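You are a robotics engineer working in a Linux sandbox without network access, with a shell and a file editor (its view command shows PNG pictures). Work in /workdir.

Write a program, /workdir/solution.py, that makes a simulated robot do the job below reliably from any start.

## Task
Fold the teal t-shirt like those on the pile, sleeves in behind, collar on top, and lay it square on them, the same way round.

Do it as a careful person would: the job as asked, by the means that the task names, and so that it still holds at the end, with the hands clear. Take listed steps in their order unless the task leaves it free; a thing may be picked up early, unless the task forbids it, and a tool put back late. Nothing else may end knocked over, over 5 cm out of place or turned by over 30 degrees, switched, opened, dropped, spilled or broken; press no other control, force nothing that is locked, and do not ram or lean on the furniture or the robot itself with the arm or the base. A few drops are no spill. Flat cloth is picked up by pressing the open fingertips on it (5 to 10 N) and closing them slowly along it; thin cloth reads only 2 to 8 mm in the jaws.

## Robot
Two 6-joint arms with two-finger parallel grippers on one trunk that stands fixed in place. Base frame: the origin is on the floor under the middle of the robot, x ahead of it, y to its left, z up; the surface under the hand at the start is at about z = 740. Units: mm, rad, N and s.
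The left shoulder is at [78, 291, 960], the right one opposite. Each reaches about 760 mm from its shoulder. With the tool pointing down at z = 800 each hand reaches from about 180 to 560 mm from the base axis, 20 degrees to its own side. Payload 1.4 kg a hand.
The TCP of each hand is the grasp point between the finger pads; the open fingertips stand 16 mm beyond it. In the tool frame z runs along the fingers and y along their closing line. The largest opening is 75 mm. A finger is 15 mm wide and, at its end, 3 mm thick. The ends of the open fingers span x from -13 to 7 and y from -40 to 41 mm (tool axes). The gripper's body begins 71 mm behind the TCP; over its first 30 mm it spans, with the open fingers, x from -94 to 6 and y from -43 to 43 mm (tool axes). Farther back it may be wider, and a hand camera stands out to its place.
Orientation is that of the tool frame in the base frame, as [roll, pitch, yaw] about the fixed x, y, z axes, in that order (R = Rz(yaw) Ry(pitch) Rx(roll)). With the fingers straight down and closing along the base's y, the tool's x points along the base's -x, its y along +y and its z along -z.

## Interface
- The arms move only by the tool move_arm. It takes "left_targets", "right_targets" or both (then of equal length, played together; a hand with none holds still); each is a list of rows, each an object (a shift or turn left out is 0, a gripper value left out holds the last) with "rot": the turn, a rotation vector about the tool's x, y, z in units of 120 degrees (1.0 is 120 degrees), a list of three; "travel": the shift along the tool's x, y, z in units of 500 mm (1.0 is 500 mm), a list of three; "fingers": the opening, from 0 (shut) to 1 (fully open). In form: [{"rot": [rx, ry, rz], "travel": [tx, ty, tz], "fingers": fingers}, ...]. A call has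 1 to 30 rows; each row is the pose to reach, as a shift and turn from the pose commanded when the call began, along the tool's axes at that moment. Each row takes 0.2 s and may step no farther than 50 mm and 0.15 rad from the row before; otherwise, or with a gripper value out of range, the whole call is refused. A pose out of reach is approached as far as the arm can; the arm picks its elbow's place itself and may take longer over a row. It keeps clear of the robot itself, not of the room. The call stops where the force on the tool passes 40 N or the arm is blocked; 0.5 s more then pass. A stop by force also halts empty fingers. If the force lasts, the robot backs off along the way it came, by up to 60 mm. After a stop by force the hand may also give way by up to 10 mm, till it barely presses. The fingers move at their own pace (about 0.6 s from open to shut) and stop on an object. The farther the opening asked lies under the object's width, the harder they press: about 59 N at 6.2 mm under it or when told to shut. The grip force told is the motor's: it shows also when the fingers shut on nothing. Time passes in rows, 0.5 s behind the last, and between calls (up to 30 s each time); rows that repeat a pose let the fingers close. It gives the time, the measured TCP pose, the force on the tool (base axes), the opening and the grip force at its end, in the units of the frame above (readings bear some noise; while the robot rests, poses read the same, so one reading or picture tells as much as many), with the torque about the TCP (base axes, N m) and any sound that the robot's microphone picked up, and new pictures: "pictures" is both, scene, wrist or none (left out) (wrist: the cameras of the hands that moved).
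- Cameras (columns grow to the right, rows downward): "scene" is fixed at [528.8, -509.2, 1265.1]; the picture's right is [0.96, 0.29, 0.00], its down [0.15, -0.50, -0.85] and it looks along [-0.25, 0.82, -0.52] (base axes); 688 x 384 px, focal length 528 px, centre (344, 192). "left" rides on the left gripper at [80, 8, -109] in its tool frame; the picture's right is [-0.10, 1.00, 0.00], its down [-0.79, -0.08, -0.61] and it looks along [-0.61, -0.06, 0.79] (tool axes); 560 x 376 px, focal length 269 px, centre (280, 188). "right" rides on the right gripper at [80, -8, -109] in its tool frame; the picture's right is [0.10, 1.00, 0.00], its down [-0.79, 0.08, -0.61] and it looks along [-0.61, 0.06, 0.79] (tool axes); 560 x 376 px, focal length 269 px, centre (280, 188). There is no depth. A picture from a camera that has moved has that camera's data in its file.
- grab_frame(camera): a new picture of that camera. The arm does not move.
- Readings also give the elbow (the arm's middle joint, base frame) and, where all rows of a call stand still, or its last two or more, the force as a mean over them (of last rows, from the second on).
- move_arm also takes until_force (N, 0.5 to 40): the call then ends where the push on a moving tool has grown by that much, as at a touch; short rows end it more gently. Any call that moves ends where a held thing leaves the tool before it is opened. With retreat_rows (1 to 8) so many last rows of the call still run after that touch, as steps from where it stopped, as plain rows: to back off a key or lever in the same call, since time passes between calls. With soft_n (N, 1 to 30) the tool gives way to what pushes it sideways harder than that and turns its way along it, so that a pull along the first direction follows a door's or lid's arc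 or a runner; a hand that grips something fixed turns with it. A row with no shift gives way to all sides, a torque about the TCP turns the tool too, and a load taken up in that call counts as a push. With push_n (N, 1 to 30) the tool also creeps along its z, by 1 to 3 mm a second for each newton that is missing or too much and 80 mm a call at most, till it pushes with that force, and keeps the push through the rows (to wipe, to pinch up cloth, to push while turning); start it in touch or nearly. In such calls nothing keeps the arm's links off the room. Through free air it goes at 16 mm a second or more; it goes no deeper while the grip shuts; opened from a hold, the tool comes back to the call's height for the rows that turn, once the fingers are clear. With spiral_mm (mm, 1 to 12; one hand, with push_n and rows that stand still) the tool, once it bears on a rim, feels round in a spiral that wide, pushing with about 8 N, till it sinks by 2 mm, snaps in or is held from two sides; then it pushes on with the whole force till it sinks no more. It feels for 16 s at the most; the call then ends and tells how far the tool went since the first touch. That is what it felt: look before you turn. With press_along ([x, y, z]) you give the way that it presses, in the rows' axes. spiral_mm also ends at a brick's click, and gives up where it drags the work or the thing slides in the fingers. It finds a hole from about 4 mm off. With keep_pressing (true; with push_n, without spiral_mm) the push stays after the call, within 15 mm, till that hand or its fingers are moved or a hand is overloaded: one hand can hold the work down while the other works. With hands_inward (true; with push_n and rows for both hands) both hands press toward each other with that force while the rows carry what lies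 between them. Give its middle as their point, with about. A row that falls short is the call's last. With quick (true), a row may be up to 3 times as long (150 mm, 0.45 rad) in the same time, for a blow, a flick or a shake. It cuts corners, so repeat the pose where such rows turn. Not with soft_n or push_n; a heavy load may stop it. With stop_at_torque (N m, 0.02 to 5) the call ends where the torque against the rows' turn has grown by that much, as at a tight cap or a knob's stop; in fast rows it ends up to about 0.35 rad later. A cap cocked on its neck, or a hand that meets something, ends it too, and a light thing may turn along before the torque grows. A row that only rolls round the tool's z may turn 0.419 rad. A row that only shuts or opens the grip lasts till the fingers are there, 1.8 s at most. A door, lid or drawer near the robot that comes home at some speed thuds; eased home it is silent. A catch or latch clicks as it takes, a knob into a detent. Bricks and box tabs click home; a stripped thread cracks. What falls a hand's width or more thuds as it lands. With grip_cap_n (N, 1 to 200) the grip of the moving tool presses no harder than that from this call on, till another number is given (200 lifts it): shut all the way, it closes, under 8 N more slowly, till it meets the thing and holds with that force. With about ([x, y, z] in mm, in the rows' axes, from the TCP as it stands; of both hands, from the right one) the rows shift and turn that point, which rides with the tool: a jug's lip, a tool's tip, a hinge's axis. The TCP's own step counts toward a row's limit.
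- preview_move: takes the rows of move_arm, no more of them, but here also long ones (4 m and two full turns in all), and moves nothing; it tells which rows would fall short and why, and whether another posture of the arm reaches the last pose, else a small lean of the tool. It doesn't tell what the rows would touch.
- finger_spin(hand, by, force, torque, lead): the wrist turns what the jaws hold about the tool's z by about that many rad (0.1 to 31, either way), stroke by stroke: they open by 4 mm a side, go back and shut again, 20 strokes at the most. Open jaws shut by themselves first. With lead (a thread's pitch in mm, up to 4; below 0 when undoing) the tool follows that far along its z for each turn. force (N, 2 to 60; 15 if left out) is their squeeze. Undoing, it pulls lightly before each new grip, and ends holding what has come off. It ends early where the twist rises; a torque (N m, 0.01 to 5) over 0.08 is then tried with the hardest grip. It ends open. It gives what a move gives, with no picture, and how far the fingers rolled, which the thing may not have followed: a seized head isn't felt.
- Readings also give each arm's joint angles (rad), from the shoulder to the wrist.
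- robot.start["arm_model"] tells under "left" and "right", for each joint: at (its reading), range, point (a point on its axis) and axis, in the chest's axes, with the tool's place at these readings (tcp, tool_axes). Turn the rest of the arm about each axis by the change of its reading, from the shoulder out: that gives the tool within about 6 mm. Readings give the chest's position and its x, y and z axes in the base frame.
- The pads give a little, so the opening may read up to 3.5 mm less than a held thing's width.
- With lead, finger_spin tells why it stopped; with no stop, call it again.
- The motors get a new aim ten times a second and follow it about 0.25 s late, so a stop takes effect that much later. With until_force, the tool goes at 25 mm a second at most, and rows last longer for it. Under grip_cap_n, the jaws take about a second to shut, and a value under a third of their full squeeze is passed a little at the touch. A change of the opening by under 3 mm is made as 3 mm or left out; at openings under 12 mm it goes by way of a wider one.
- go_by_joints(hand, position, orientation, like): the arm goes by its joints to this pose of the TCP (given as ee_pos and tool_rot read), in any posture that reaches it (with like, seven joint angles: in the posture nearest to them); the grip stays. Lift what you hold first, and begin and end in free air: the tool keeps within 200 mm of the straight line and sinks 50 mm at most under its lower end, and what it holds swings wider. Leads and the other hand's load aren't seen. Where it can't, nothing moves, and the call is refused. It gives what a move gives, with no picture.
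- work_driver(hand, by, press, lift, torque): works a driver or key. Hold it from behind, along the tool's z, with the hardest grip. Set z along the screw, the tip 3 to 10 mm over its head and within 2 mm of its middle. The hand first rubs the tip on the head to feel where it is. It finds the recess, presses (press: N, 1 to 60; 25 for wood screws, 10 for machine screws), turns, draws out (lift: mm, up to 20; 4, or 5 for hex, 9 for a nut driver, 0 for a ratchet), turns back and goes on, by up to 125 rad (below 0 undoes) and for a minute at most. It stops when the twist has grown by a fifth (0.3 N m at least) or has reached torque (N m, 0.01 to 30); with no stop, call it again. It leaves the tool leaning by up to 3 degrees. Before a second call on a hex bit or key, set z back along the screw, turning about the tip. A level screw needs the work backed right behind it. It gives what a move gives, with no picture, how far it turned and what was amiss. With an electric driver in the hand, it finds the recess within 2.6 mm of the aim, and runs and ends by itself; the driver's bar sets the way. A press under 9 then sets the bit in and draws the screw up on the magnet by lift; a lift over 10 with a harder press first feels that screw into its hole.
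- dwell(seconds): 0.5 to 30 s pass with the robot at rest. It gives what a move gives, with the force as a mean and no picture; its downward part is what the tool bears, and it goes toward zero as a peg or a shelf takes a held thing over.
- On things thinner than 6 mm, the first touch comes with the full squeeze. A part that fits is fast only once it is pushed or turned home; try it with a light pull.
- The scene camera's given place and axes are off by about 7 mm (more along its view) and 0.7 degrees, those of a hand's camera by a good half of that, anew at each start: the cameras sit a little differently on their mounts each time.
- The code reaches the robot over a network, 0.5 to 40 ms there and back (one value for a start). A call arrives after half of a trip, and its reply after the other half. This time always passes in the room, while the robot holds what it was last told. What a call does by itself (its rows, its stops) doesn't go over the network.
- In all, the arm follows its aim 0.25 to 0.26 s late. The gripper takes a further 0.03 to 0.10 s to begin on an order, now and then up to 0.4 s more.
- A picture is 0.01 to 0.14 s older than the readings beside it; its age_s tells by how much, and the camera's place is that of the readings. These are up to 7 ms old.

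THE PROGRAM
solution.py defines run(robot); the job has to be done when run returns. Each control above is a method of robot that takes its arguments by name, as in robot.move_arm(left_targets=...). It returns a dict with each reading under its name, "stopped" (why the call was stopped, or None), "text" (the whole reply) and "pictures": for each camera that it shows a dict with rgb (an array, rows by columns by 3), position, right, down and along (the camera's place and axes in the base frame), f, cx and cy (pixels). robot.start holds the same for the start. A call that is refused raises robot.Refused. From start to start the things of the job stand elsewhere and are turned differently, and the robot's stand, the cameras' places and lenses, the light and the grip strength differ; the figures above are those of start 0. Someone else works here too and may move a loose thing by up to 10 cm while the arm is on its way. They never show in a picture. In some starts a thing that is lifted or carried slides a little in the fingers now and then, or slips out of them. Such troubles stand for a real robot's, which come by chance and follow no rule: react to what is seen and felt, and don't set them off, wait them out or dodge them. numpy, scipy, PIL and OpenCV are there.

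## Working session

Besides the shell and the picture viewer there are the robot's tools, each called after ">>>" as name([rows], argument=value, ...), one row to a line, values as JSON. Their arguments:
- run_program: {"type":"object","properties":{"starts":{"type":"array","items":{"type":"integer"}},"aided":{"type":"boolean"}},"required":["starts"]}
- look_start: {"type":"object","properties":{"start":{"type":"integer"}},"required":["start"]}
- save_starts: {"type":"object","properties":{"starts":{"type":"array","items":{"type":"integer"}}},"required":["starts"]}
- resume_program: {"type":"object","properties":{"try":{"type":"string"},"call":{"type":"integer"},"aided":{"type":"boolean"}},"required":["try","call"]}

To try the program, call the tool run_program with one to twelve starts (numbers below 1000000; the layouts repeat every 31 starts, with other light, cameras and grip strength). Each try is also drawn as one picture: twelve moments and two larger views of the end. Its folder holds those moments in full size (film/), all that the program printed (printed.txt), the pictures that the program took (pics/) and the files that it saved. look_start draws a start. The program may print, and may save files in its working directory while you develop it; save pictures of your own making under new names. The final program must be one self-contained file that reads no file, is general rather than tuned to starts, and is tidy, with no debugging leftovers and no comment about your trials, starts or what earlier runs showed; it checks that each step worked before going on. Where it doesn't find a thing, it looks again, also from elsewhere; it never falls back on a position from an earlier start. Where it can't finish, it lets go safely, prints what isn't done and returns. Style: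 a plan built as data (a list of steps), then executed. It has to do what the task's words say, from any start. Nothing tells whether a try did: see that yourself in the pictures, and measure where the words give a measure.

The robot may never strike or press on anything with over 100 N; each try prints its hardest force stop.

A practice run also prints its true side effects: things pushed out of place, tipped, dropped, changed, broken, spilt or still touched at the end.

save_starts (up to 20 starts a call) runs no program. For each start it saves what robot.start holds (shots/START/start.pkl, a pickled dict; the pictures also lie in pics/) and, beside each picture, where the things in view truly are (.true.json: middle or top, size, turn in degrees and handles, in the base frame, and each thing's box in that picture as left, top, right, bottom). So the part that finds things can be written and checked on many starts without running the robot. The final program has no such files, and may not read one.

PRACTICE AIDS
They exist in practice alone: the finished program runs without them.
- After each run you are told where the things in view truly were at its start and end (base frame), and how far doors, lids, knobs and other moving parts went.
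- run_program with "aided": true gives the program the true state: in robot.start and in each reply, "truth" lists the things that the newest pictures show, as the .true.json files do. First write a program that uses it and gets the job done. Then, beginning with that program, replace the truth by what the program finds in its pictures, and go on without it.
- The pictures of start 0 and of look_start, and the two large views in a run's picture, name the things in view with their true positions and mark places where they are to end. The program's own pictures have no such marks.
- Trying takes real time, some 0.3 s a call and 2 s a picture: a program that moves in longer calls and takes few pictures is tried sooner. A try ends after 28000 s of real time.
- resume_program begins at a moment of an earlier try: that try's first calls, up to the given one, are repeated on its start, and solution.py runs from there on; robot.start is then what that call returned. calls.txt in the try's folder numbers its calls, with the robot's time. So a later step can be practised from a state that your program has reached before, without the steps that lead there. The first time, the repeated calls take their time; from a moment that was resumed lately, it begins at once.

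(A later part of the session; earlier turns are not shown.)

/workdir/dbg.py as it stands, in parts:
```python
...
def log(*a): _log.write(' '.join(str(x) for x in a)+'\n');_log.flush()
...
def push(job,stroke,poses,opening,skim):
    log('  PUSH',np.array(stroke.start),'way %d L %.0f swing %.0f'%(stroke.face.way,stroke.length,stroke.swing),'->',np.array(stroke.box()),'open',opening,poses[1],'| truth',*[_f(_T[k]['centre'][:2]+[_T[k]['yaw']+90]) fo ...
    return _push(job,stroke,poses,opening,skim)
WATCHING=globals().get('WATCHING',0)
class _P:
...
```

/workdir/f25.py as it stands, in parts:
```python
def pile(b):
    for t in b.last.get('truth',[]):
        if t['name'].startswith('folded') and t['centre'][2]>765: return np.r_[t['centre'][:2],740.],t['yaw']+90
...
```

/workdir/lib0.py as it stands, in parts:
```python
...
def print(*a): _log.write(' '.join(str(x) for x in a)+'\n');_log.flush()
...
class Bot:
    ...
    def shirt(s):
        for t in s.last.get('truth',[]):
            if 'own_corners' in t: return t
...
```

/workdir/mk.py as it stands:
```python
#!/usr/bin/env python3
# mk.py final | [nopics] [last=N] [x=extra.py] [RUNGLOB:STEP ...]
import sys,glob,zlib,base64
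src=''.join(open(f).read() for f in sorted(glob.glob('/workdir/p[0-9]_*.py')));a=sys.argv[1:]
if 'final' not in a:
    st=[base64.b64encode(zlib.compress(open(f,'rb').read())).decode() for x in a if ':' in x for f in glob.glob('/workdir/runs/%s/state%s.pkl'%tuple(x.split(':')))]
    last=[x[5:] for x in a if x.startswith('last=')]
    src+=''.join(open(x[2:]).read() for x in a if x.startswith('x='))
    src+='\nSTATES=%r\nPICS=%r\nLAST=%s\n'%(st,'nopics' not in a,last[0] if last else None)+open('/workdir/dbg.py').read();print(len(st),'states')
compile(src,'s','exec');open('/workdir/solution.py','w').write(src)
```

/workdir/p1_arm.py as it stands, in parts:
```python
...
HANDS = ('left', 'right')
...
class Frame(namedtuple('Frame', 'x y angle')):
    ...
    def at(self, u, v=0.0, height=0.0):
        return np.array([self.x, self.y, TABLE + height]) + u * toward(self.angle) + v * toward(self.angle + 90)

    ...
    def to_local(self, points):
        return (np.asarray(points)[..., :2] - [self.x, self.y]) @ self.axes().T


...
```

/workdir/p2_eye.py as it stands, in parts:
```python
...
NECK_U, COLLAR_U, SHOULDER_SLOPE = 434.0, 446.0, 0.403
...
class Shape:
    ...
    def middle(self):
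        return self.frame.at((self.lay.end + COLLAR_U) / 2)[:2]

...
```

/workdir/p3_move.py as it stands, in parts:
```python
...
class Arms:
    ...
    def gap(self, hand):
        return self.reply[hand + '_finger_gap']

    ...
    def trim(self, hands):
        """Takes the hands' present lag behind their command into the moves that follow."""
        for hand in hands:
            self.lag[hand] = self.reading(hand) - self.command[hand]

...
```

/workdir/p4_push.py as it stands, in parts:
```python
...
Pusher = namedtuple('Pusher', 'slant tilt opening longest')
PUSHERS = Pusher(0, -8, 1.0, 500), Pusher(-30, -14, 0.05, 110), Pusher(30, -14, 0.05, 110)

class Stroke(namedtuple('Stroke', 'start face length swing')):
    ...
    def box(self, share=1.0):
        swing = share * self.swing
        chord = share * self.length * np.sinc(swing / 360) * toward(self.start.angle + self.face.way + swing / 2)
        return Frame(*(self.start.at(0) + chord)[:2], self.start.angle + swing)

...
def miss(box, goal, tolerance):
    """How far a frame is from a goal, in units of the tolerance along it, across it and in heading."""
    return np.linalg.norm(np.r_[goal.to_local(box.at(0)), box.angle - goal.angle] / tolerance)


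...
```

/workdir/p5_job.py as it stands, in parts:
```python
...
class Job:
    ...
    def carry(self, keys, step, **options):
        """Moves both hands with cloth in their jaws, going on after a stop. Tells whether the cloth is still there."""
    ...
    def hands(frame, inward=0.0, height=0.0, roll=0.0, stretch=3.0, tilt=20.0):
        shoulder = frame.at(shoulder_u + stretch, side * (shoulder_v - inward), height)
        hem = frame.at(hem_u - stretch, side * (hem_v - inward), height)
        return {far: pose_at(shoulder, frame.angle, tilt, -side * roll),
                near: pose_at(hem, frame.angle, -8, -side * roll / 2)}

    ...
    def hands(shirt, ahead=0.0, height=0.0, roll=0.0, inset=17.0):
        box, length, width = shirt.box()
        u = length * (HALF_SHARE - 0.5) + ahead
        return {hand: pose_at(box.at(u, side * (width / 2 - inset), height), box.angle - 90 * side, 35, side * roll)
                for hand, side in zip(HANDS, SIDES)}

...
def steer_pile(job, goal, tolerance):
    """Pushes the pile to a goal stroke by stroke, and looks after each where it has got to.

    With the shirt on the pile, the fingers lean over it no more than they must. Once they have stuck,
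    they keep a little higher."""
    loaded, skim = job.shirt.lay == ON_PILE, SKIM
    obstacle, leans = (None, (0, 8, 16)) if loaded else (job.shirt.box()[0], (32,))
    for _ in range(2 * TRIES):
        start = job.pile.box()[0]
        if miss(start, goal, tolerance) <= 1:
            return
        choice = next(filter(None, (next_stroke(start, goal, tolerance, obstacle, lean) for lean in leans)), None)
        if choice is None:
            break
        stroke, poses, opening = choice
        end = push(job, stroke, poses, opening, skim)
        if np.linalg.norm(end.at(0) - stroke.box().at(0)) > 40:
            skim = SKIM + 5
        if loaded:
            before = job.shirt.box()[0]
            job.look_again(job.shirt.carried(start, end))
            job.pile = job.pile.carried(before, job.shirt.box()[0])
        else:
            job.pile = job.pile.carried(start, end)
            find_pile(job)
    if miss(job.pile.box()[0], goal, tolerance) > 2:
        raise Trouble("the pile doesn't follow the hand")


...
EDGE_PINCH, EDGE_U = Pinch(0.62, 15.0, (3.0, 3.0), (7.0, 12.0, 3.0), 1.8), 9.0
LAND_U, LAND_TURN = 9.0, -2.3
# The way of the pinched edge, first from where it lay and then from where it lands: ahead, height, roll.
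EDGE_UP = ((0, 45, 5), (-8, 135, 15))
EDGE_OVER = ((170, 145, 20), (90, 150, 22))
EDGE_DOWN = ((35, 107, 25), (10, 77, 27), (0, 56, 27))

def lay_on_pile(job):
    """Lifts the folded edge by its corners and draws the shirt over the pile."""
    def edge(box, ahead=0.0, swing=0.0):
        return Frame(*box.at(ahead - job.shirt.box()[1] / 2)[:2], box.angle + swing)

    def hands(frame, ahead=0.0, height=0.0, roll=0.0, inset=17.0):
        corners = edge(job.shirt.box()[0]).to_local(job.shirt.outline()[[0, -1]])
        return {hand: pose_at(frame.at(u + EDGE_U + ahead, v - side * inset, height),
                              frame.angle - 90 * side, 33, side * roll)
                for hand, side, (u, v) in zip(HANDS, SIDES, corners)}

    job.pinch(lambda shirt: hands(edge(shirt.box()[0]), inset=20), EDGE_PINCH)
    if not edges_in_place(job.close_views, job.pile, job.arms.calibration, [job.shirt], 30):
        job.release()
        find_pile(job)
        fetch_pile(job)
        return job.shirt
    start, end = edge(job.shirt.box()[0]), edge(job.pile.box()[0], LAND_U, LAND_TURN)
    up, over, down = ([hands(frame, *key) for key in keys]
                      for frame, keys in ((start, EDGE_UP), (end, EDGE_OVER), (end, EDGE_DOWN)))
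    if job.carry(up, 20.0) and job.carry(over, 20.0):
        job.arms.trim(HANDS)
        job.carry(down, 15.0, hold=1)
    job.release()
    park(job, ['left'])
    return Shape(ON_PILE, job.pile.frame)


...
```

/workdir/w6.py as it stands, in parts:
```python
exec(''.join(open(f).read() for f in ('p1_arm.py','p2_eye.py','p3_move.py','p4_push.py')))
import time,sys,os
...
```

View /workdir/pics/m.png

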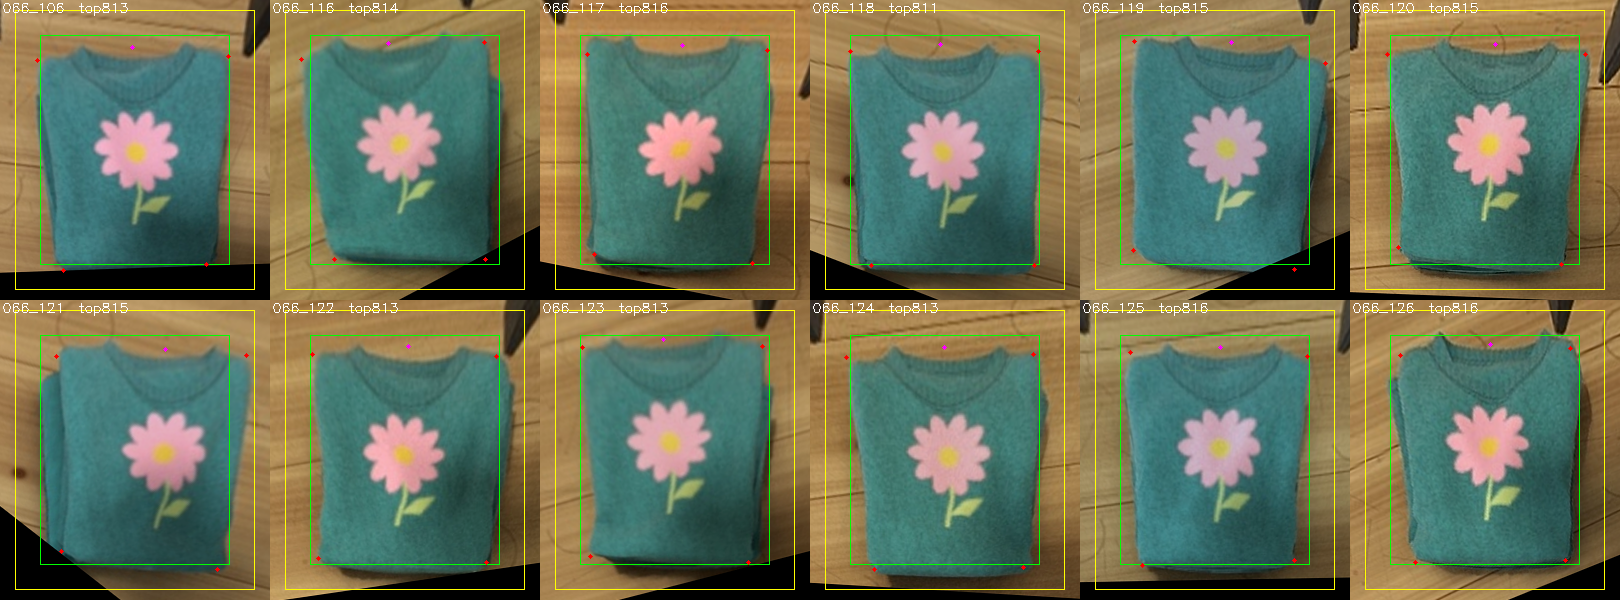

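```bash
cd /workdir && grep -B2 -A6 NOTE runs/066_start124/log.txt | cut -c1-200; cat > z17.py <<'E'
import re,glob,numpy as np,sys,ast
np.set_printoptions(linewidth=220,suppress=True,precision=2)
def nums(s): return [float(x) for x in re.findall(r'-?\d+\.?\d*',s)]
def truth(l):
    own=np.array(ast.literal_eval(l.split('own ')[1].split(' ext')[0]))[:,:2];ext=np.array(ast.literal_eval(l.split('ext ')[1].split(' neck')[0]));neck=np.array(nums(l.split('neck ')[1].split(' top')[0])[:2]);p=nums(l.split('piles')[1])
    return own,ext,neck,np.array(p[:3])
def loc(p,x):
    a=np.radians(p[2]);return (x-p[:2])@np.array([[np.cos(a),np.sin(a)],[-np.sin(a),np.cos(a)]]).T
def order(e): # near right, far right, far left, near left
    i=np.argsort(e[:,0]);n=e[i[:2]];f=e[i[2:]];n=n[np.argsort(n[:,1])];f=f[np.argsort(f[:,1])];return np.array([n[0],f[0],f[1],n[1]])
D=[]
for r in sys.argv[1].split('+'):
  for f in sorted(glob.glob(f'runs/{r}*/log.txt')):
    L=open(f).read().split('\n');T={};S={};step=None
    for l in L:
        if l.startswith('STEP'): step=l[5];S[step]=[]
        elif step: S[step].append(l)
        if 'truth own' in l: T[step]=truth(l)
    if 'J' not in T or 'K' not in T: continue
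    pI=T['I'][3];eI=order(loc(pI,T['I'][1]));nI=loc(pI,T['I'][2]);pK=T['K'][3];eK=order(loc(pK,T['K'][1]));nK=loc(pK,T['K'][2]);eJ=order(loc(T['J'][3],T['J'][1]));nJ=loc(T['J'][3],T['J'][2])
    g=[l for l in S['G'] if 'locate' in l][-1];b=nums(g.split('box')[1]);fr=nums(g.split('[')[1].split(']')[0]);pe=nums([l for l in S['H']+S['I'] if 'locate' in l][-1].split('box')[1])
    pe=np.array(pe[:3]);car=[l for l in S['J'] if '| l' in l and '| r' in l and float(l.split('| r')[0].split(' g')[1])<10 and float(l.split('| r')[1].split(' g')[1])<10]
    gl,gr=[float(x.split(' g')[1]) for x in car[-1].split('| ')[1:]];hl,hr=[np.array(nums(x)[:3]) for x in car[-1].split('| ')[1:]]
    a=np.radians(fr[2]);neck_est=np.array(fr[:2])+434*np.array([np.cos(a),np.sin(a)])
    hl,hr=loc(pe,hl[:2]),loc(pe,hr[:2])
    D.append(dict(n=f[5:17],far=(eJ[1,1]+eJ[2,1])/2,near=(eJ[0,1]+eJ[3,1])/2,neck=nJ[1],farK=(eK[1,1]+eK[2,1])/2,neckK=nK[1],
      t_far=(eI[1,1]+eI[2,1])/2,t_near=(eI[0,1]+eI[3,1])/2,t_neck=nI[1],t_edge=(eI[0,0]-eI[3,0]),
      e_v=loc(pe,np.array(b[:2]))[1],e_ang=b[2]-pe[2],e_neck=loc(np.array(b[:3]),neck_est)[1],e_fr=fr[2]-b[2],e_end=fr[6]-fr[3],dg=gl-gr,h_du=hr[0]-hl[0],h_v=(hl[1]+hr[1])/2,p_ang=pe[2]-pI[2],p_v=loc(pI,pe[:2])[1],gap=eI[[0,3],0].mean()))
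K=[k for k in D[0] if k!='n'];X={k:np.array([d[k] for d in D]) for k in K}
print(len(D),{k:'%.1f±%.1f'%(X[k].mean(),X[k].std()) for k in K})
for y in ('far','neck','near'): print(y,{k:round(np.corrcoef(X[y],X[k])[0,1],2) for k in K[5:]})
import itertools
for y in ('far','neck'):
  for pool in (K[5:],[k for k in K[5:] if k[0] in 'ed']):
    res=[]
    for n in (1,2,3):
        best=[]
        for c in itertools.combinations(pool,n):
            A=np.c_[[X[k] for k in c]+[np.ones(len(D))]].T;H=A@np.linalg.pinv(A);e=(X[y]-H@X[y])/(1-np.diag(H));best.append((e.std(),c,np.linalg.lstsq(A,X[y],rcond=None)[0]))
        print(y,*['%.1f %s %s'%b for b in sorted(best,key=lambda b:b[0])[:2]],sep=' | ')
if len(sys.argv)>2:
    print(K)
    for d in sorted(D,key=lambda d:d['far']): print(d['n'],' '.join('%5.0f'%d[k] for k in K))
E
python3 z17.py 061+063+065+066 1
```

```text
   c39 t92   | l 429,39,749,-86,38,1 lag 10,-9,30,-0,3,1 F-5,4,14 g46.0 | r 434,-77,744,93,36,-0 lag 5,2,24,-0,1,-1 F-4,-3,12 g46.7
   c40 t94   | l 436,33,749,-87,39,2 lag 17,-15,30,-0,4,3 F-2,2,10 g3.0 | r 436,-73,744,93,38,-1 lag 7,7,24,-0,3,-1 F-3,-2,10 g2.7
  NOTE 41 ["right hand out of reach, approached as far as the arm can: row 1 (row 1: the arm can't take that pose from this posture; short by 0.0 mm and 0.052 rad)"]
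   c41 t96   | r 438,-71,747,93,38,-1 lag 9,9,27,-0,1,-0 F1,-0,1 g46.0
   c42 t97   | r 426,-81,768,93,35,1 lag -3,-2,-6,-0,0,1 F0,-0,-2 g46.0
   c43 t98   | r 433,-73,763,94,36,-1 lag 4,2,6,-0,1,-1 F-0,-1,3 g46.0
   c44 t99   | r 433,-70,743,93,36,-0 lag 8,7,27,-0,2,-1 F-5,-4,13 g46.0
   c45 t105   | r 441,-66,743,93,37,-2 lag 16,10,28,-0,3,-3 F-3,-3,10 g4.2
   c46 t108   | l 554,56,902,-86,37,2 lag 0,-3,7,-0,0,1 F-3,0,-2 g3.0 | r 558,-73,895,93,36,-3 lag -2,3,2,0,0,-1 F-7,-1,-2 g4.2
48 {'far': '2.1±8.2', 'near': '0.9±4.0', 'neck': '2.2±10.7', 'farK': '-1.1±8.6', 'neckK': '-0.7±12.0', 't_far': '-5.2±11.3', 't_near': '-0.2±5.3', 't_neck': '-5.4±12.7', 't_edge': '-6.9±7.8', 'e_v': '-5.7±5.7', 'e_ang': '-1.7±1.2', 'e_neck': '-1.0±6.0', 'e_fr': '0.1±2.4', 'e_end': '-4.6±9.5', 'dg': '0.7±1.0', 'h_du': '-5.2±4.2', 'h_v': '-1.7±1.0', 'p_ang': '0.1±0.6', 'p_v': '0.9±1.8', 'gap': '165.1±7.6'}
far {'t_far': np.float64(0.15), 't_near': np.float64(0.11), 't_neck': np.float64(0.18), 't_edge': np.float64(-0.16), 'e_v': np.float64(0.01), 'e_ang': np.float64(-0.05), 'e_neck': np.float64(0.37), 'e_fr': np.float64(0.29), 'e_end': np.float64(-0.43), 'dg': np.float64(0.51), 'h_du': np.float64(0.12), 'h_v': np.float64(-0.34), 'p_ang': np.float64(0.16), 'p_v': np.float64(0.13), 'gap': np.float64(-0.25)}
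neck {'t_far': np.float64(0.07), 't_near': np.float64(0.06), 't_neck': np.float64(0.3), 't_edge': np.float64(-0.11), 'e_v': np.float64(-0.01), 'e_ang': np.float64(-0.1), 'e_neck': np.float64(0.57), 'e_fr': np.float64(0.24), 'e_end': np.float64(-0.34), 'dg': np.float64(0.29), 'h_du': np.float64(0.33), 'h_v': np.float64(-0.29), 'p_ang': np.float64(0.13), 'p_v': np.float64(0.03), 'gap': np.float64(-0.33)}
near {'t_far': np.float64(-0.08), 't_near': np.float64(0.25), 't_neck': np.float64(-0.21), 't_edge': np.float64(-0.35), 'e_v': np.float64(-0.16), 'e_ang': np.float64(-0.12), 'e_neck': np.float64(-0.1), 'e_fr': np.float64(0.01), 'e_end': np.float64(-0.12), 'dg': np.float64(0.16), 'h_du': np.float64(-0.39), 'h_v': np.float64(0.19), 'p_ang': np.float64(0.0), 'p_v': np.float64(0.31), 'gap': np.float64(-0.03)}
far | 7.4 ('dg',) [ 4.43 -1.  ] | 7.8 ('e_end',) [-0.37  0.34]
far | 6.4 ('e_neck', 'dg') [ 0.61  4.93 -0.76] | 6.8 ('e_end', 'dg') [-0.31  3.94 -2.1 ]
far | 6.4 ('e_neck', 'e_fr', 'dg') [ 0.8  -0.68  5.36 -0.79] | 6.4 ('t_edge', 'e_neck', 'dg') [-0.11  0.59  4.91 -1.51]
far | 7.4 ('dg',) [ 4.43 -1.  ] | 7.8 ('e_end',) [-0.37  0.34]
far | 6.4 ('e_neck', 'dg') [ 0.61  4.93 -0.76] | 6.8 ('e_end', 'dg') [-0.31  3.94 -2.1 ]
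far | 6.4 ('e_neck', 'e_fr', 'dg') [ 0.8  -0.68  5.36 -0.79] | 6.5 ('e_neck', 'e_end', 'dg') [ 0.5  -0.11  4.66 -1.2 ]
neck | 9.2 ('e_neck',) [1.02 3.16] | 10.4 ('h_du',) [0.84 6.52]
neck | 8.3 ('e_neck', 'dg') [1.11 4.22 0.33] | 8.8 ('e_neck', 'h_v') [ 1.01 -2.93 -1.95]
neck | 7.6 ('e_neck', 'e_fr', 'dg') [ 1.67 -2.03  5.5   0.24] | 8.1 ('e_neck', 'dg', 'gap') [ 1.06  3.87 -0.3  49.54]
neck | 9.2 ('e_neck',) [1.02 3.16] | 10.6 ('e_end',) [-0.39  0.41]
neck | 8.3 ('e_neck', 'dg') [1.11 4.22 0.33] | 9.1 ('e_neck', 'e_fr') [ 1.31 -1.08  3.56]
neck | 7.6 ('e_neck', 'e_fr', 'dg') [ 1.67 -2.03  5.5   0.24] | 8.4 ('e_neck', 'e_end', 'dg') [1.28 0.18 4.64 1.01]
['far', 'near', 'neck', 'farK', 'neckK', 't_far', 't_near', 't_neck', 't_edge', 'e_v', 'e_ang', 'e_neck', 'e_fr', 'e_end', 'dg', 'h_du', 'h_v', 'p_ang', 'p_v', 'gap']
061_start90/   -15     1   -17   -30   -33    -7     2   -12   -11    -3    -0    -8    -0    -5     0   -10     1    -0     1   179
066_start119   -11     2   -12   -15   -16    -2     6     1    -8    -5    -2     4    -0    -1    -1    -3     0     1    -3   164
065_start112    -9     3   -13   -15   -24   -21    -8   -31    -9   -18    -4    -9    -1     6     1    -5    -2    -0    -1   164
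065_start111    -8     3    -8    -8    -6   -23    -5   -21   -10    -9    -2    -0    -1     4    -1    -4    -1    -1    -1   158
063_start103    -8     3    -6    -9    -6   -16    -5   -15   -17   -16    -4    -0    -1    -6     0    -9    -3     0     4   154
065_start105    -8     2    -6    -7    -7    -6     1    -1    -3    -2    -0     0    -1    -4     0    -5    -1    -1     3   170
061_start66/    -7     4   -11    -8   -12    14     5     6     2    -2    -1   -14    -7    19     1   -19    -2     1     3   173
061_start63/    -6     3   -14    -7   -14    -3     3    -7   -10    -3    -1    -6     1   -10     1    -4    -2     0     1   164
066_start121    -5     3   -18   -16   -30    16     6     4     1     8     1   -10    -1     4     1    -6    -1    -0    -2   172
061_start64/    -4    11    -7    -6    -8   -13     6   -19   -23   -11    -3    -3    -0    -3     0    -9    -1     0     0   167
063_start98/    -4     1     1    -8    -2   -15    -4    -9   -10    -6    -2    -0    -1     0    -0    -4    -2    -1    -3   164
065_start113    -4    -4    -4    -6    -7     0    -2     2    -0    -4    -1    -0     4   -12     2    -6    -4     0    -1   155
061_start73/    -4    -2     2    -6    -1     4    -2    13    11    -0    -0    10     2    -6    -0    -3    -0     1     1   168
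066_start125    -3    -2    -4    -4    -6   -11    -6   -11     2    -4    -2    -1     1    -0     2    -2    -2    -0    -0   168
066_start117    -3     3    -7    -2    -7    -8    -1   -17   -10   -12    -3   -11    -3     1     2   -12    -3     0     1   164
061_start88/    -2    -2    -1    -5    -5   -10    -3    -6    -2    -5    -2   -11    -3     7     1    -5    -1     0    -2   155
063_start96/    -2    -1     3    -3     2    -7    -8    -5    -2    -8    -2     1    -1     3     0    -3    -1     0    -0   155
066_start120    -1     7   -10    -1   -11   -10    -4   -19   -13   -12    -3    -6    -1    -8    -0   -13    -1     0     5   162
066_start126    -0    -4    -4    -1    -5    -5     0    -9    -4    -4    -1     1     2   -10     0    -6    -0     1     1   169
061_start78/    -0     6    -6    -3    -9    -1     3    -5    -1    -3    -0   -15    -1    12     2    -5    -2     0     3   177
063_start104     0     5     3    -1     3    -2    -0    -3    -4     1     0     6     1    -8     0    -7    -2    -0     1   173
065_start109     0     4     0    -2    -1     9     6     8    -2    -0     0     2     3   -14     0    -6    -2     1     4   173
066_start118     0    -6     4     1     5     8     0    10    -1     5     0    -2    -4     4     1    -8    -2    -1     2   169
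061_start81/     1    -2    -6   -10   -17   -39   -22   -49   -26   -21    -4    -1     5   -25     0   -11    -3    -2     4   177
065_start106     1    -2     7    -1     7   -11     0    -2   -15    -6    -2     7     2   -10     0    -1    -1     0     1   166
063_start100     1    -1    -3    -2    -6   -14    -1   -20   -10    -6    -2     3     3    -7     1    -0    -1    -0    -3   162
061_start72/     2     1    -2     1    -3   -14     4   -15   -10   -11    -2    -5    -2   -12    -0    -5    -2    -0     2   165
065_start107     2    -2     3     0     2     6     4    10     9    -5    -1    -1     0    -1     0     0    -2     2     2   172
063_start101     3    -3     8    -6     1     1     4     6    -0    -2    -2    -8    -4    13     1    -4    -2     0    -0   154
066_start123     3     5    13     2    12    -3     1    -0   -13   -10    -3     7     4   -17     1    -5    -1     1     1   159
066_start106     3     1     3     2     3   -10    -3    -6    -3    -3    -1     0     3    -5     1    -3    -1     0     1   170
065_start108     4     2     9     2     7    -7    -2    -1     2    -8    -2     2     2    -8     1    -1    -2     0     3   165
061_start80/     5     3    16     5    15   -16    -1    -9   -19   -11    -2     5     0   -13    -0     5    -1    -1     0   161
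066_start124     5    -5     0     5     1    12     5    10    -1     5     1   -11    -4     6     0    -4    -1     0     1   174
063_start97/     6    -4     2     5    -0     9    -0     9     3    -3    -1     2     2    -6     0     1    -1    -0    -0   173
061_start84/     7    -3    11     5    10   -35    -9   -35   -17   -16    -4    -2    -0    -5     0    -4    -3    -0     1   152
066_start122     7     2     3     1    -3     9     4     0     1    -3    -2     5     1    -5     2    -7    -3     0     1   178
061_start62/     7    -1     9     6     8     5     7     8   -12    -4    -1     4     0    -7     1    -6    -0     1     2   175
065_start114     8    -1    19     7    19   -12    -1    -2    -2    -7    -2     6    -2     9    -1     1    -2    -0     1   173
065_start115    10    -0    16     4    12   -10    -6    -3    -5    -7    -2     1    -0     1     1     1    -2    -0     2   151
063_start93/    10     8    16     9    15     4     5     8    -7     3     0    -2    -0    -7     1    -8    -1    -0     1   168
063_start102    11    -4    13     0     2    -2    -2    -1    -9    -9    -2     1    -0    -0     1     0    -3     0     1   161
063_start95/    11     0     7     7     6    -7     1   -12   -12    -3    -1    -2     2   -11     2    -4    -4    -0     2   167
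065_start110    16     4    14    12    14     6     4     4    -4    -2    -1    -2    -1    -6     2   -11    -2     1     4   158
065_start116    18     1    21     8    10    -9     0    -7   -13    -9    -3     2     0    -6     2    -6    -3     0    -2   163
066_start116    19    -6    19    12    16     5    -2     5    -9    -5    -2     1     2   -17     0    -6    -2     1    -1   158
063_start99/    20    13    10    18    10   -11     1   -21   -20   -12    -3     1     2   -21     3   -11    -0     0     3   151
063_start94/    22     1    30    17    28     5     6     9   -15    -4    -2    13     5   -32     3    -6    -4     1     1   158
```

```bash
cd /workdir && cat > z18.py <<'E'
exec(open('z17.py').read().split('D=[]')[0])
O=[]
for r in sys.argv[1].split('+'):
  for f in sorted(glob.glob(f'runs/{r}*/log.txt')):
    L=open(f).read().split('\n');T={};S={};step=None
    for l in L:
        if l.startswith('STEP'): step=l[5];S[step]=[]
        elif step: S[step].append(l)
        if 'truth own' in l: T[step]=truth(l)
    if 'K' not in T: continue
    e=[np.r_[order(loc(T[k][3],T[k][1])),[loc(T[k][3],T[k][2])]] for k in 'JK'];d=e[1]-e[0]
    P=[re.match(r'\s*PUSH \[(.*?)\] way (\S+) L (\S+) swing (\S+) -> \[(.*?)\] open (\S+) \[(.*?)\]',l) for l in S['K'] if 'PUSH' in l]
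    O.append((d[4,1],f[5:17],'FL %3.0f'%e[0][2,1],'dv',d[:,1].round().astype(int),'du %.0f'%d[:,0].mean(),['%s:%s/%s%s y%.0f t%.0f'%(m[2],m[3],m[4],'' if m[6]=='1.0' else '*',nums(m[7])[3],nums(m[7])[4]) for m in P]))
for o in sorted(O,key=lambda o:o[0]): print(*o[1:])
E
python3 z18.py 061+063+065+066 | cut -c1-190
```

```text
061_start90/ FL  83 dv [-11 -16 -15 -12 -16] du -1 ['-90:270/-8 y101 t-8', '-90:149/10 y90 t-8', '-90:97/11* y67 t-14', '-90:23/-6* y86 t-14']
066_start121 FL  89 dv [ -8 -12 -11  -7 -12] du -0 ['-90:180/-5 y97 t-8', '-90:246/12 y89 t-8', '-90:92/9* y68 t-14', '-90:15/-3* y82 t-14']
063_start102 FL 109 dv [ -9 -11 -10 -10 -11] du -1 ['-90:210/0 y100 t-8', '-90:136/15 y97 t-8', '-90:82/15* y78 t-14']
061_start81/ FL  99 dv [ -4 -11 -11  -4 -11] du -2 ['-90:240/14 y98 t-8', '-90:290/-28 y111 t-8']
065_start112 FL  85 dv [ -1   0 -11  -2 -11] du 2 ['-90:210/6 y103 t-8', '-90:311/-29 y109 t-8']
065_start116 FL 114 dv [  1  -9 -10  10 -10] du 0 ['-90:291/-27 y100 t-8', '-90:70/1 y66 t-8', '-90:63/4 y63 t-8', '-90:62/4 y63 t-8', '-90:62/4 y63 t-8', '-90:60/4 y63 t-8', '-90:60/4 y63 t
063_start101 FL  96 dv [-6 -8 -9 -5 -8] du -0 ['-90:150/-27 y99 t-8', '-90:60/4 y76 t-8', '-90:132/38 y74 t-8']
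066_start122 FL  99 dv [ 3 -6 -6 -2 -6] du -1 ['-90:120/18 y104 t-8', '-90:234/-40 y121 t-8']
066_start119 FL  85 dv [-2 -4 -4  0 -5] du 1 ['-90:150/36 y94 t-8', '-90:168/-47 y128 t-8', '-90:18/-5 y80 t-4']
065_start115 FL 102 dv [-4 -4 -7 -3 -4] du -1 ['-90:120/32 y99 t-8', '-90:240/-58 y130 t-8', '90:49/-5 y-110 t-8']
061_start88/ FL  93 dv [-1 -3 -4 -2 -4] du 1 ['-90:120/32 y100 t-8', '-90:140/-40 y129 t-8', '-90:60/-13 y86 t-4']
063_start98/ FL  90 dv [-2 -3 -4 -3 -4] du -1 ['-90:120/7 y105 t-8', '-90:204/-36 y110 t-8']
061_start78/ FL  99 dv [-1 -3 -4 -2 -3] du -1 ['-90:445/-19 y102 t-8']
063_start100 FL  96 dv [-3 -3 -3 -4 -3] du -0 ['-90:240/-22 y98 t-8', '-90:185/25 y75 t-8', '-90:87/16* y69 t-14']
066_start116 FL 114 dv [  0  -3 -11   0  -3] du 0 ['-90:120/-7 y99 t-8', '-90:168/-18 y88 t-8']
065_start113 FL  95 dv [-2 -2 -3 -2 -3] du 0 ['-90:150/-22 y103 t-8', '-90:168/35 y79 t-8']
061_start73/ FL  81 dv [-1 -2 -2 -2 -3] du -0 ['-90:210/-25 y96 t-8', '-90:199/1 y68 t-8']
065_start108 FL  98 dv [ 1 -2 -2  0 -2] du 1 ['-90:120/22 y97 t-8', '-90:172/-42 y117 t-8']
063_start97/ FL 100 dv [-1 -1 -1  0 -2] du 0 ['-90:120/0 y93 t-8', '-90:268/16 y92 t-8']
061_start62/ FL 102 dv [-1 -2 -1 -1 -2] du 1 ['-90:391/-13 y97 t-8']
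063_start94/ FL 121 dv [ 1 -2 -8  0 -2] du 1 ['-90:349/-20 y102 t-8']
061_start84/ FL  89 dv [-1 -2 -3 -1 -2] du -0 ['-90:120/29 y103 t-8', '-90:192/-52 y131 t-8']
065_start109 FL  97 dv [ 0 -2 -3 -1 -1] du 0 ['-90:453/-16 y100 t-8']
061_start66/ FL  94 dv [-2 -2 -1 -2 -1] du -0 ['-90:385/13 y92 t-8']
066_start125 FL  86 dv [-2 -1 -2 -1 -1] du -0 ['-90:120/0 y98 t-8', '-90:249/-14 y96 t-8']
061_start80/ FL 102 dv [ 1  0  0  2 -1] du -1 ['-90:330/-20 y101 t-8', '90:116/-22 y-100 t-8']
061_start64/ FL  90 dv [ 0 -2 -2  0 -1] du 0 ['-90:120/14 y101 t-8', '-90:238/-48 y113 t-8']
066_start123 FL  93 dv [ 1 -1  0  0 -1] du -1 ['-90:336/-24 y100 t-8']
063_start93/ FL 104 dv [ 0 -1 -1 -1 -1] du 1 ['-90:374/-16 y99 t-8']
065_start107 FL  99 dv [ 0 -2 -2  2 -1] du 0 ['-90:90/-19 y102 t-8', '-90:114/11 y82 t-8']
063_start96/ FL  91 dv [-1 -2  0 -1 -1] du -0 ['-90:258/16 y97 t-8']
063_start95/ FL 105 dv [-1  0 -9  1 -1] du 1 ['-90:120/14 y100 t-8', '-90:227/-47 y112 t-8']
061_start63/ FL  86 dv [ 1 -1  0  0 -1] du 0 ['-90:363/-15 y99 t-8']
066_start126 FL  84 dv [-1 -1  0 -1 -1] du 0 ['-90:150/22 y95 t-8', '-90:227/-51 y116 t-8']
063_start103 FL  85 dv [ 1 -1 -1  0 -1] du -0 ['-90:227/-22 y100 t-8']
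065_start106 FL 103 dv [ 1 -2 -2 -1 -1] du -0 ['-90:240/-14 y101 t-8']
066_start120 FL  98 dv [-2  0  0 -2 -1] du 0 ['-90:372/-14 y100 t-8']
066_start106 FL 100 dv [-1  0 -2 -1  0] du -2 ['-90:240/-7 y100 t-8', '180:92/5 y1 t4', '180:23/3 y5 t-8']
065_start114 FL  97 dv [ 0  0 -1  0  0] du 0 ['-90:331/-13 y96 t-8']
065_start110 FL 108 dv [ 0 -2 -6  1  0] du 1 ['-90:460/-38 y101 t-8']
065_start105 FL  81 dv [ 1  0  0 -1  0] du -0 ['-90:306/12 y96 t-8']
061_start72/ FL 103 dv [-1  0 -1  0  0] du 1 ['-90:231/-13 y97 t-8']
063_start104 FL  93 dv [-2 -1 -1 -1  0] du 0 ['-90:270/-40 y101 t-8', '-90:121/13 y59 t-8']
066_start124 FL  99 dv [ 1  0 -1  1  0] du 0 ['-90:379/-11 y96 t-8']
066_start117 FL  87 dv [ 0  1  1 -1  0] du -0 ['-90:412/-9 y101 t-8']
063_start99/ FL 123 dv [-1  0 -6 -1  0] du 2 ['-90:330/-12 y100 t-8']
066_start118 FL  94 dv [-3  0  1 -2  1] du 0 ['-90:210/-6 y95 t-8', '-90:171/19 y87 t-8']
065_start111 FL  81 dv [2 1 1 1 1] du -0 ['-90:330/-10 y101 t-8', '90:101/-29 y-90 t-8']
```

```bash
cd /workdir && python3 - <<'E'
def sub(f,a,b):
    p=open(f).read();assert p.count(a)==1,(f,a);open(f,'w').write(p.replace(a,b))
sub('p5_job.py','LAND_U, LAND_TURN = 9.0, -2.3\n','LAND_U, LAND_TURN, COLLAR_TURN, GRIP_TURN = 9.0, -1.7, -0.2, -1.1\n')
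sub('p5_job.py','''def lay_on_pile(job):
''','''def landing_turn(job):
    """How to turn the held edge so that the collar lands in the middle.

    The collar may lie aside on the folded shirt, and it swings toward the hand that holds more cloth."""
    collar = job.shirt.box()[0].to_local(job.shirt.frame.at(NECK_U))[1]
    more = job.arms.gap('left') - job.arms.gap('right')
    return LAND_TURN + COLLAR_TURN * np.clip(collar, -15, 15) + GRIP_TURN * np.clip(more, -3, 3)


def lay_on_pile(job):
''')
sub('p5_job.py','''    start, end = edge(job.shirt.box()[0]), edge(job.pile.box()[0], LAND_U, LAND_TURN)
    up, over, down = ([hands(frame, *key) for key in keys]
                      for frame, keys in ((start, EDGE_UP), (end, EDGE_OVER), (end, EDGE_DOWN)))
    if job.carry(up, 20.0) and job.carry(over, 20.0):
        job.arms.trim(HANDS)
        job.carry(down, 15.0, hold=1)
''','''    if job.carry([hands(edge(job.shirt.box()[0]), *key) for key in EDGE_UP], 20.0):
        end = edge(job.pile.box()[0], LAND_U, landing_turn(job))
        if job.carry([hands(end, *key) for key in EDGE_OVER], 20.0):
            job.arms.trim(HANDS)
            job.carry([hands(end, *key) for key in EDGE_DOWN], 15.0, hold=1)
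''')
sub('p4_push.py','Pusher(-30, -14, 0.05, 110), Pusher(30, -14, 0.05, 110)','Pusher(-30, -22, 0.05, 110), Pusher(30, -22, 0.05, 110)')
sub('dbg.py','WATCHING=','''_lt=landing_turn
def landing_turn(job):
    r=_lt(job);log('  landing_turn %.1f'%r);return r
WATCHING=''')
sub('dbg.py',"'open',opening,poses[1],","'open',opening,poses[1],'tilts',[int(p[4]) for p in poses],")
E
./mk.py nopics && G=1 OMP_NUM_THREADS=1 timeout 500 python3 dry.py 28 7 9; grep -c "FAILED" /tmp/d/log.txt; grep "PUSH\|landing" /tmp/d/log.txt | cut -c1-250
```

```text
0 states
0
  PUSH [ 453.5 -630.2   22. ] way 90 L 150 swing -18 -> [ 419.9 -484.6    4. ] open 1.0 [ 452.1 -736.4  740.   -68.    28.     0. ] tilts [32, 28, 20, 16, 12, 4, 0, -8, -8, -8] | truth
  PUSH [ 419.9 -484.6    4. ] way 90 L 412 swing 0 -> [389.5 -74.1   4.5] open 1.0 [ 427.  -582.4  740.   -86.    -8.     0. ] tilts [0, -8, -8, -8, -8, -8, -8, -8, -8, -8, -8, -8, -8, -8, -8, -8, -8, -8, -8, -8] | truth
  landing_turn -1.7
  PUSH [389.5 -74.1   4.5] way -90 L 330 swing 0 -> [ 415.3 -403.1    4.5] open 1.0 [382.3  16.6 740.   94.5  -8.    0. ] tilts [-4, -8, -8, -8, -8, -8, -8, -8, -8, -8, -8, -8, -8, -8, -8, -8, -8] | truth
  PUSH [ 415.3 -403.1    4.5] way -90 L 115 swing 7 -> [ 431.  -517.3   11.2] open 1.0 [ 397.  -313.2  740.    94.5   -8.     0. ] tilts [-8, -8, -8, -8, -8, -8, -8, -8] | truth
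  PUSH [ 431.  -517.3   11.2] way -90 L 92 swing 7 -> [ 454.  -606.3   17.8] open 0.05 [ 399.8 -430.7  740.    71.2  -22.     0. ] tilts [-22, -22, -22, -22, -22, -22, -22] | truth
  PUSH [ 454.  -606.3   17.8] way -90 L 22 swing 4 -> [ 461.5 -627.3   21.4] open 0.05 [ 396.4 -529.2  740.    77.8  -22.     0. ] tilts [-22, -22, -22, -22] | truth
  PUSH [ 387.6 -578.2   27. ] way 90 L 300 swing -45 -> [ 364.6 -286.8  -18. ] open 1.0 [ 406.3 -678.6  740.   -63.     8.     0. ] tilts [16, 8, 4, -4, -8, -8, -8, -8, -8, -8, -8, -8, -8, -8, -8, -8] | truth
  PUSH [ 364.6 -286.8  -18. ] way 90 L 216 swing 23 -> [389.4 -73.8   4.7] open 1.0 [ 353.6 -386.2  740.  -108.    -8.     0. ] tilts [-8, -8, -8, -8, -8, -8, -8, -8, -8, -8, -8, -8] | truth
  landing_turn -1.7
  PUSH [389.4 -73.8   4.7] way -90 L 210 swing -19 -> [ 372.2 -282.1  -14.2] open 1.0 [399.2  18.3 740.   94.7  -8.    0. ] tilts [0, -8, -8, -8, -8, -8, -8, -8, -8, -8, -8, -8] | truth
  PUSH [ 372.2 -282.1  -14.2] way -90 L 209 swing 25 -> [ 366.6 -489.1   11.1] open 1.0 [ 371.9 -188.2  740.    75.8   -8.     0. ] tilts [-8, -8, -8, -8, -8, -8, -8, -8, -8, -8, -8, -8] | truth
  PUSH [ 366.6 -489.1   11.1] way -90 L 91 swing 14 -> [ 394.9 -575.8   25.1] open 0.05 [ 320.3 -405.5  740.    71.1  -22.     0. ] tilts [-22, -22, -22, -22, -22, -22, -22] | truth
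  PUSH [ 497.6 -509.3   34. ] way 90 L 240 swing -29 -> [ 417.9 -285.6    5.2] open 1.0 [ 533.2 -603.4  740.   -56.    20.     0. ] tilts [28, 20, 16, 8, 4, -4, -8, -8, -8, -8, -8, -8, -8] | truth
  PUSH [ 417.9 -285.6    5.2] way 90 L 213 swing 1 -> [397.1 -73.4   6. ] open 1.0 [ 427.5 -383.1  740.   -84.8   -8.     0. ] tilts [-8, -8, -8, -8, -8, -8, -8, -8, -8, -8, -8, -8] | truth
  landing_turn -1.7
  PUSH [397.1 -73.4   6. ] way -90 L 180 swing 0 -> [ 416.  -252.4    6. ] open 1.0 [387.5  17.1 740.   96.   -8.    0. ] tilts [-4, -8, -8, -8, -8, -8, -8, -8, -8, -8, -8] | truth
  PUSH [ 416.  -252.4    6. ] way -90 L 173 swing 16 -> [ 457.5 -419.6   21.9] open 1.0 [ 388.8 -163.7  740.    96.    -8.     0. ] tilts [-8, -8, -8, -8, -8, -8, -8, -8, -8, -8] | truth
  PUSH [ 457.5 -419.6   21.9] way -90 L 98 swing 11 -> [ 502.4 -506.8   32.5] open 0.05 [ 404.2 -343.   740.    81.9  -22.     0. ] tilts [-22, -22, -22, -22, -22, -22, -22] | truth
```

```bash
cd /workdir && python3 - <<'E'
def sub(f,a,b):
    p=open(f).read();assert p.count(a)==1,(f,a);open(f,'w').write(p.replace(a,b))
sub('p5_job.py','        if miss(start, goal, tolerance) <= 1:\n','        if miss(start, goal, tolerance) < 1.3:\n')
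E
./mk.py nopics
```

```text
0 states
```

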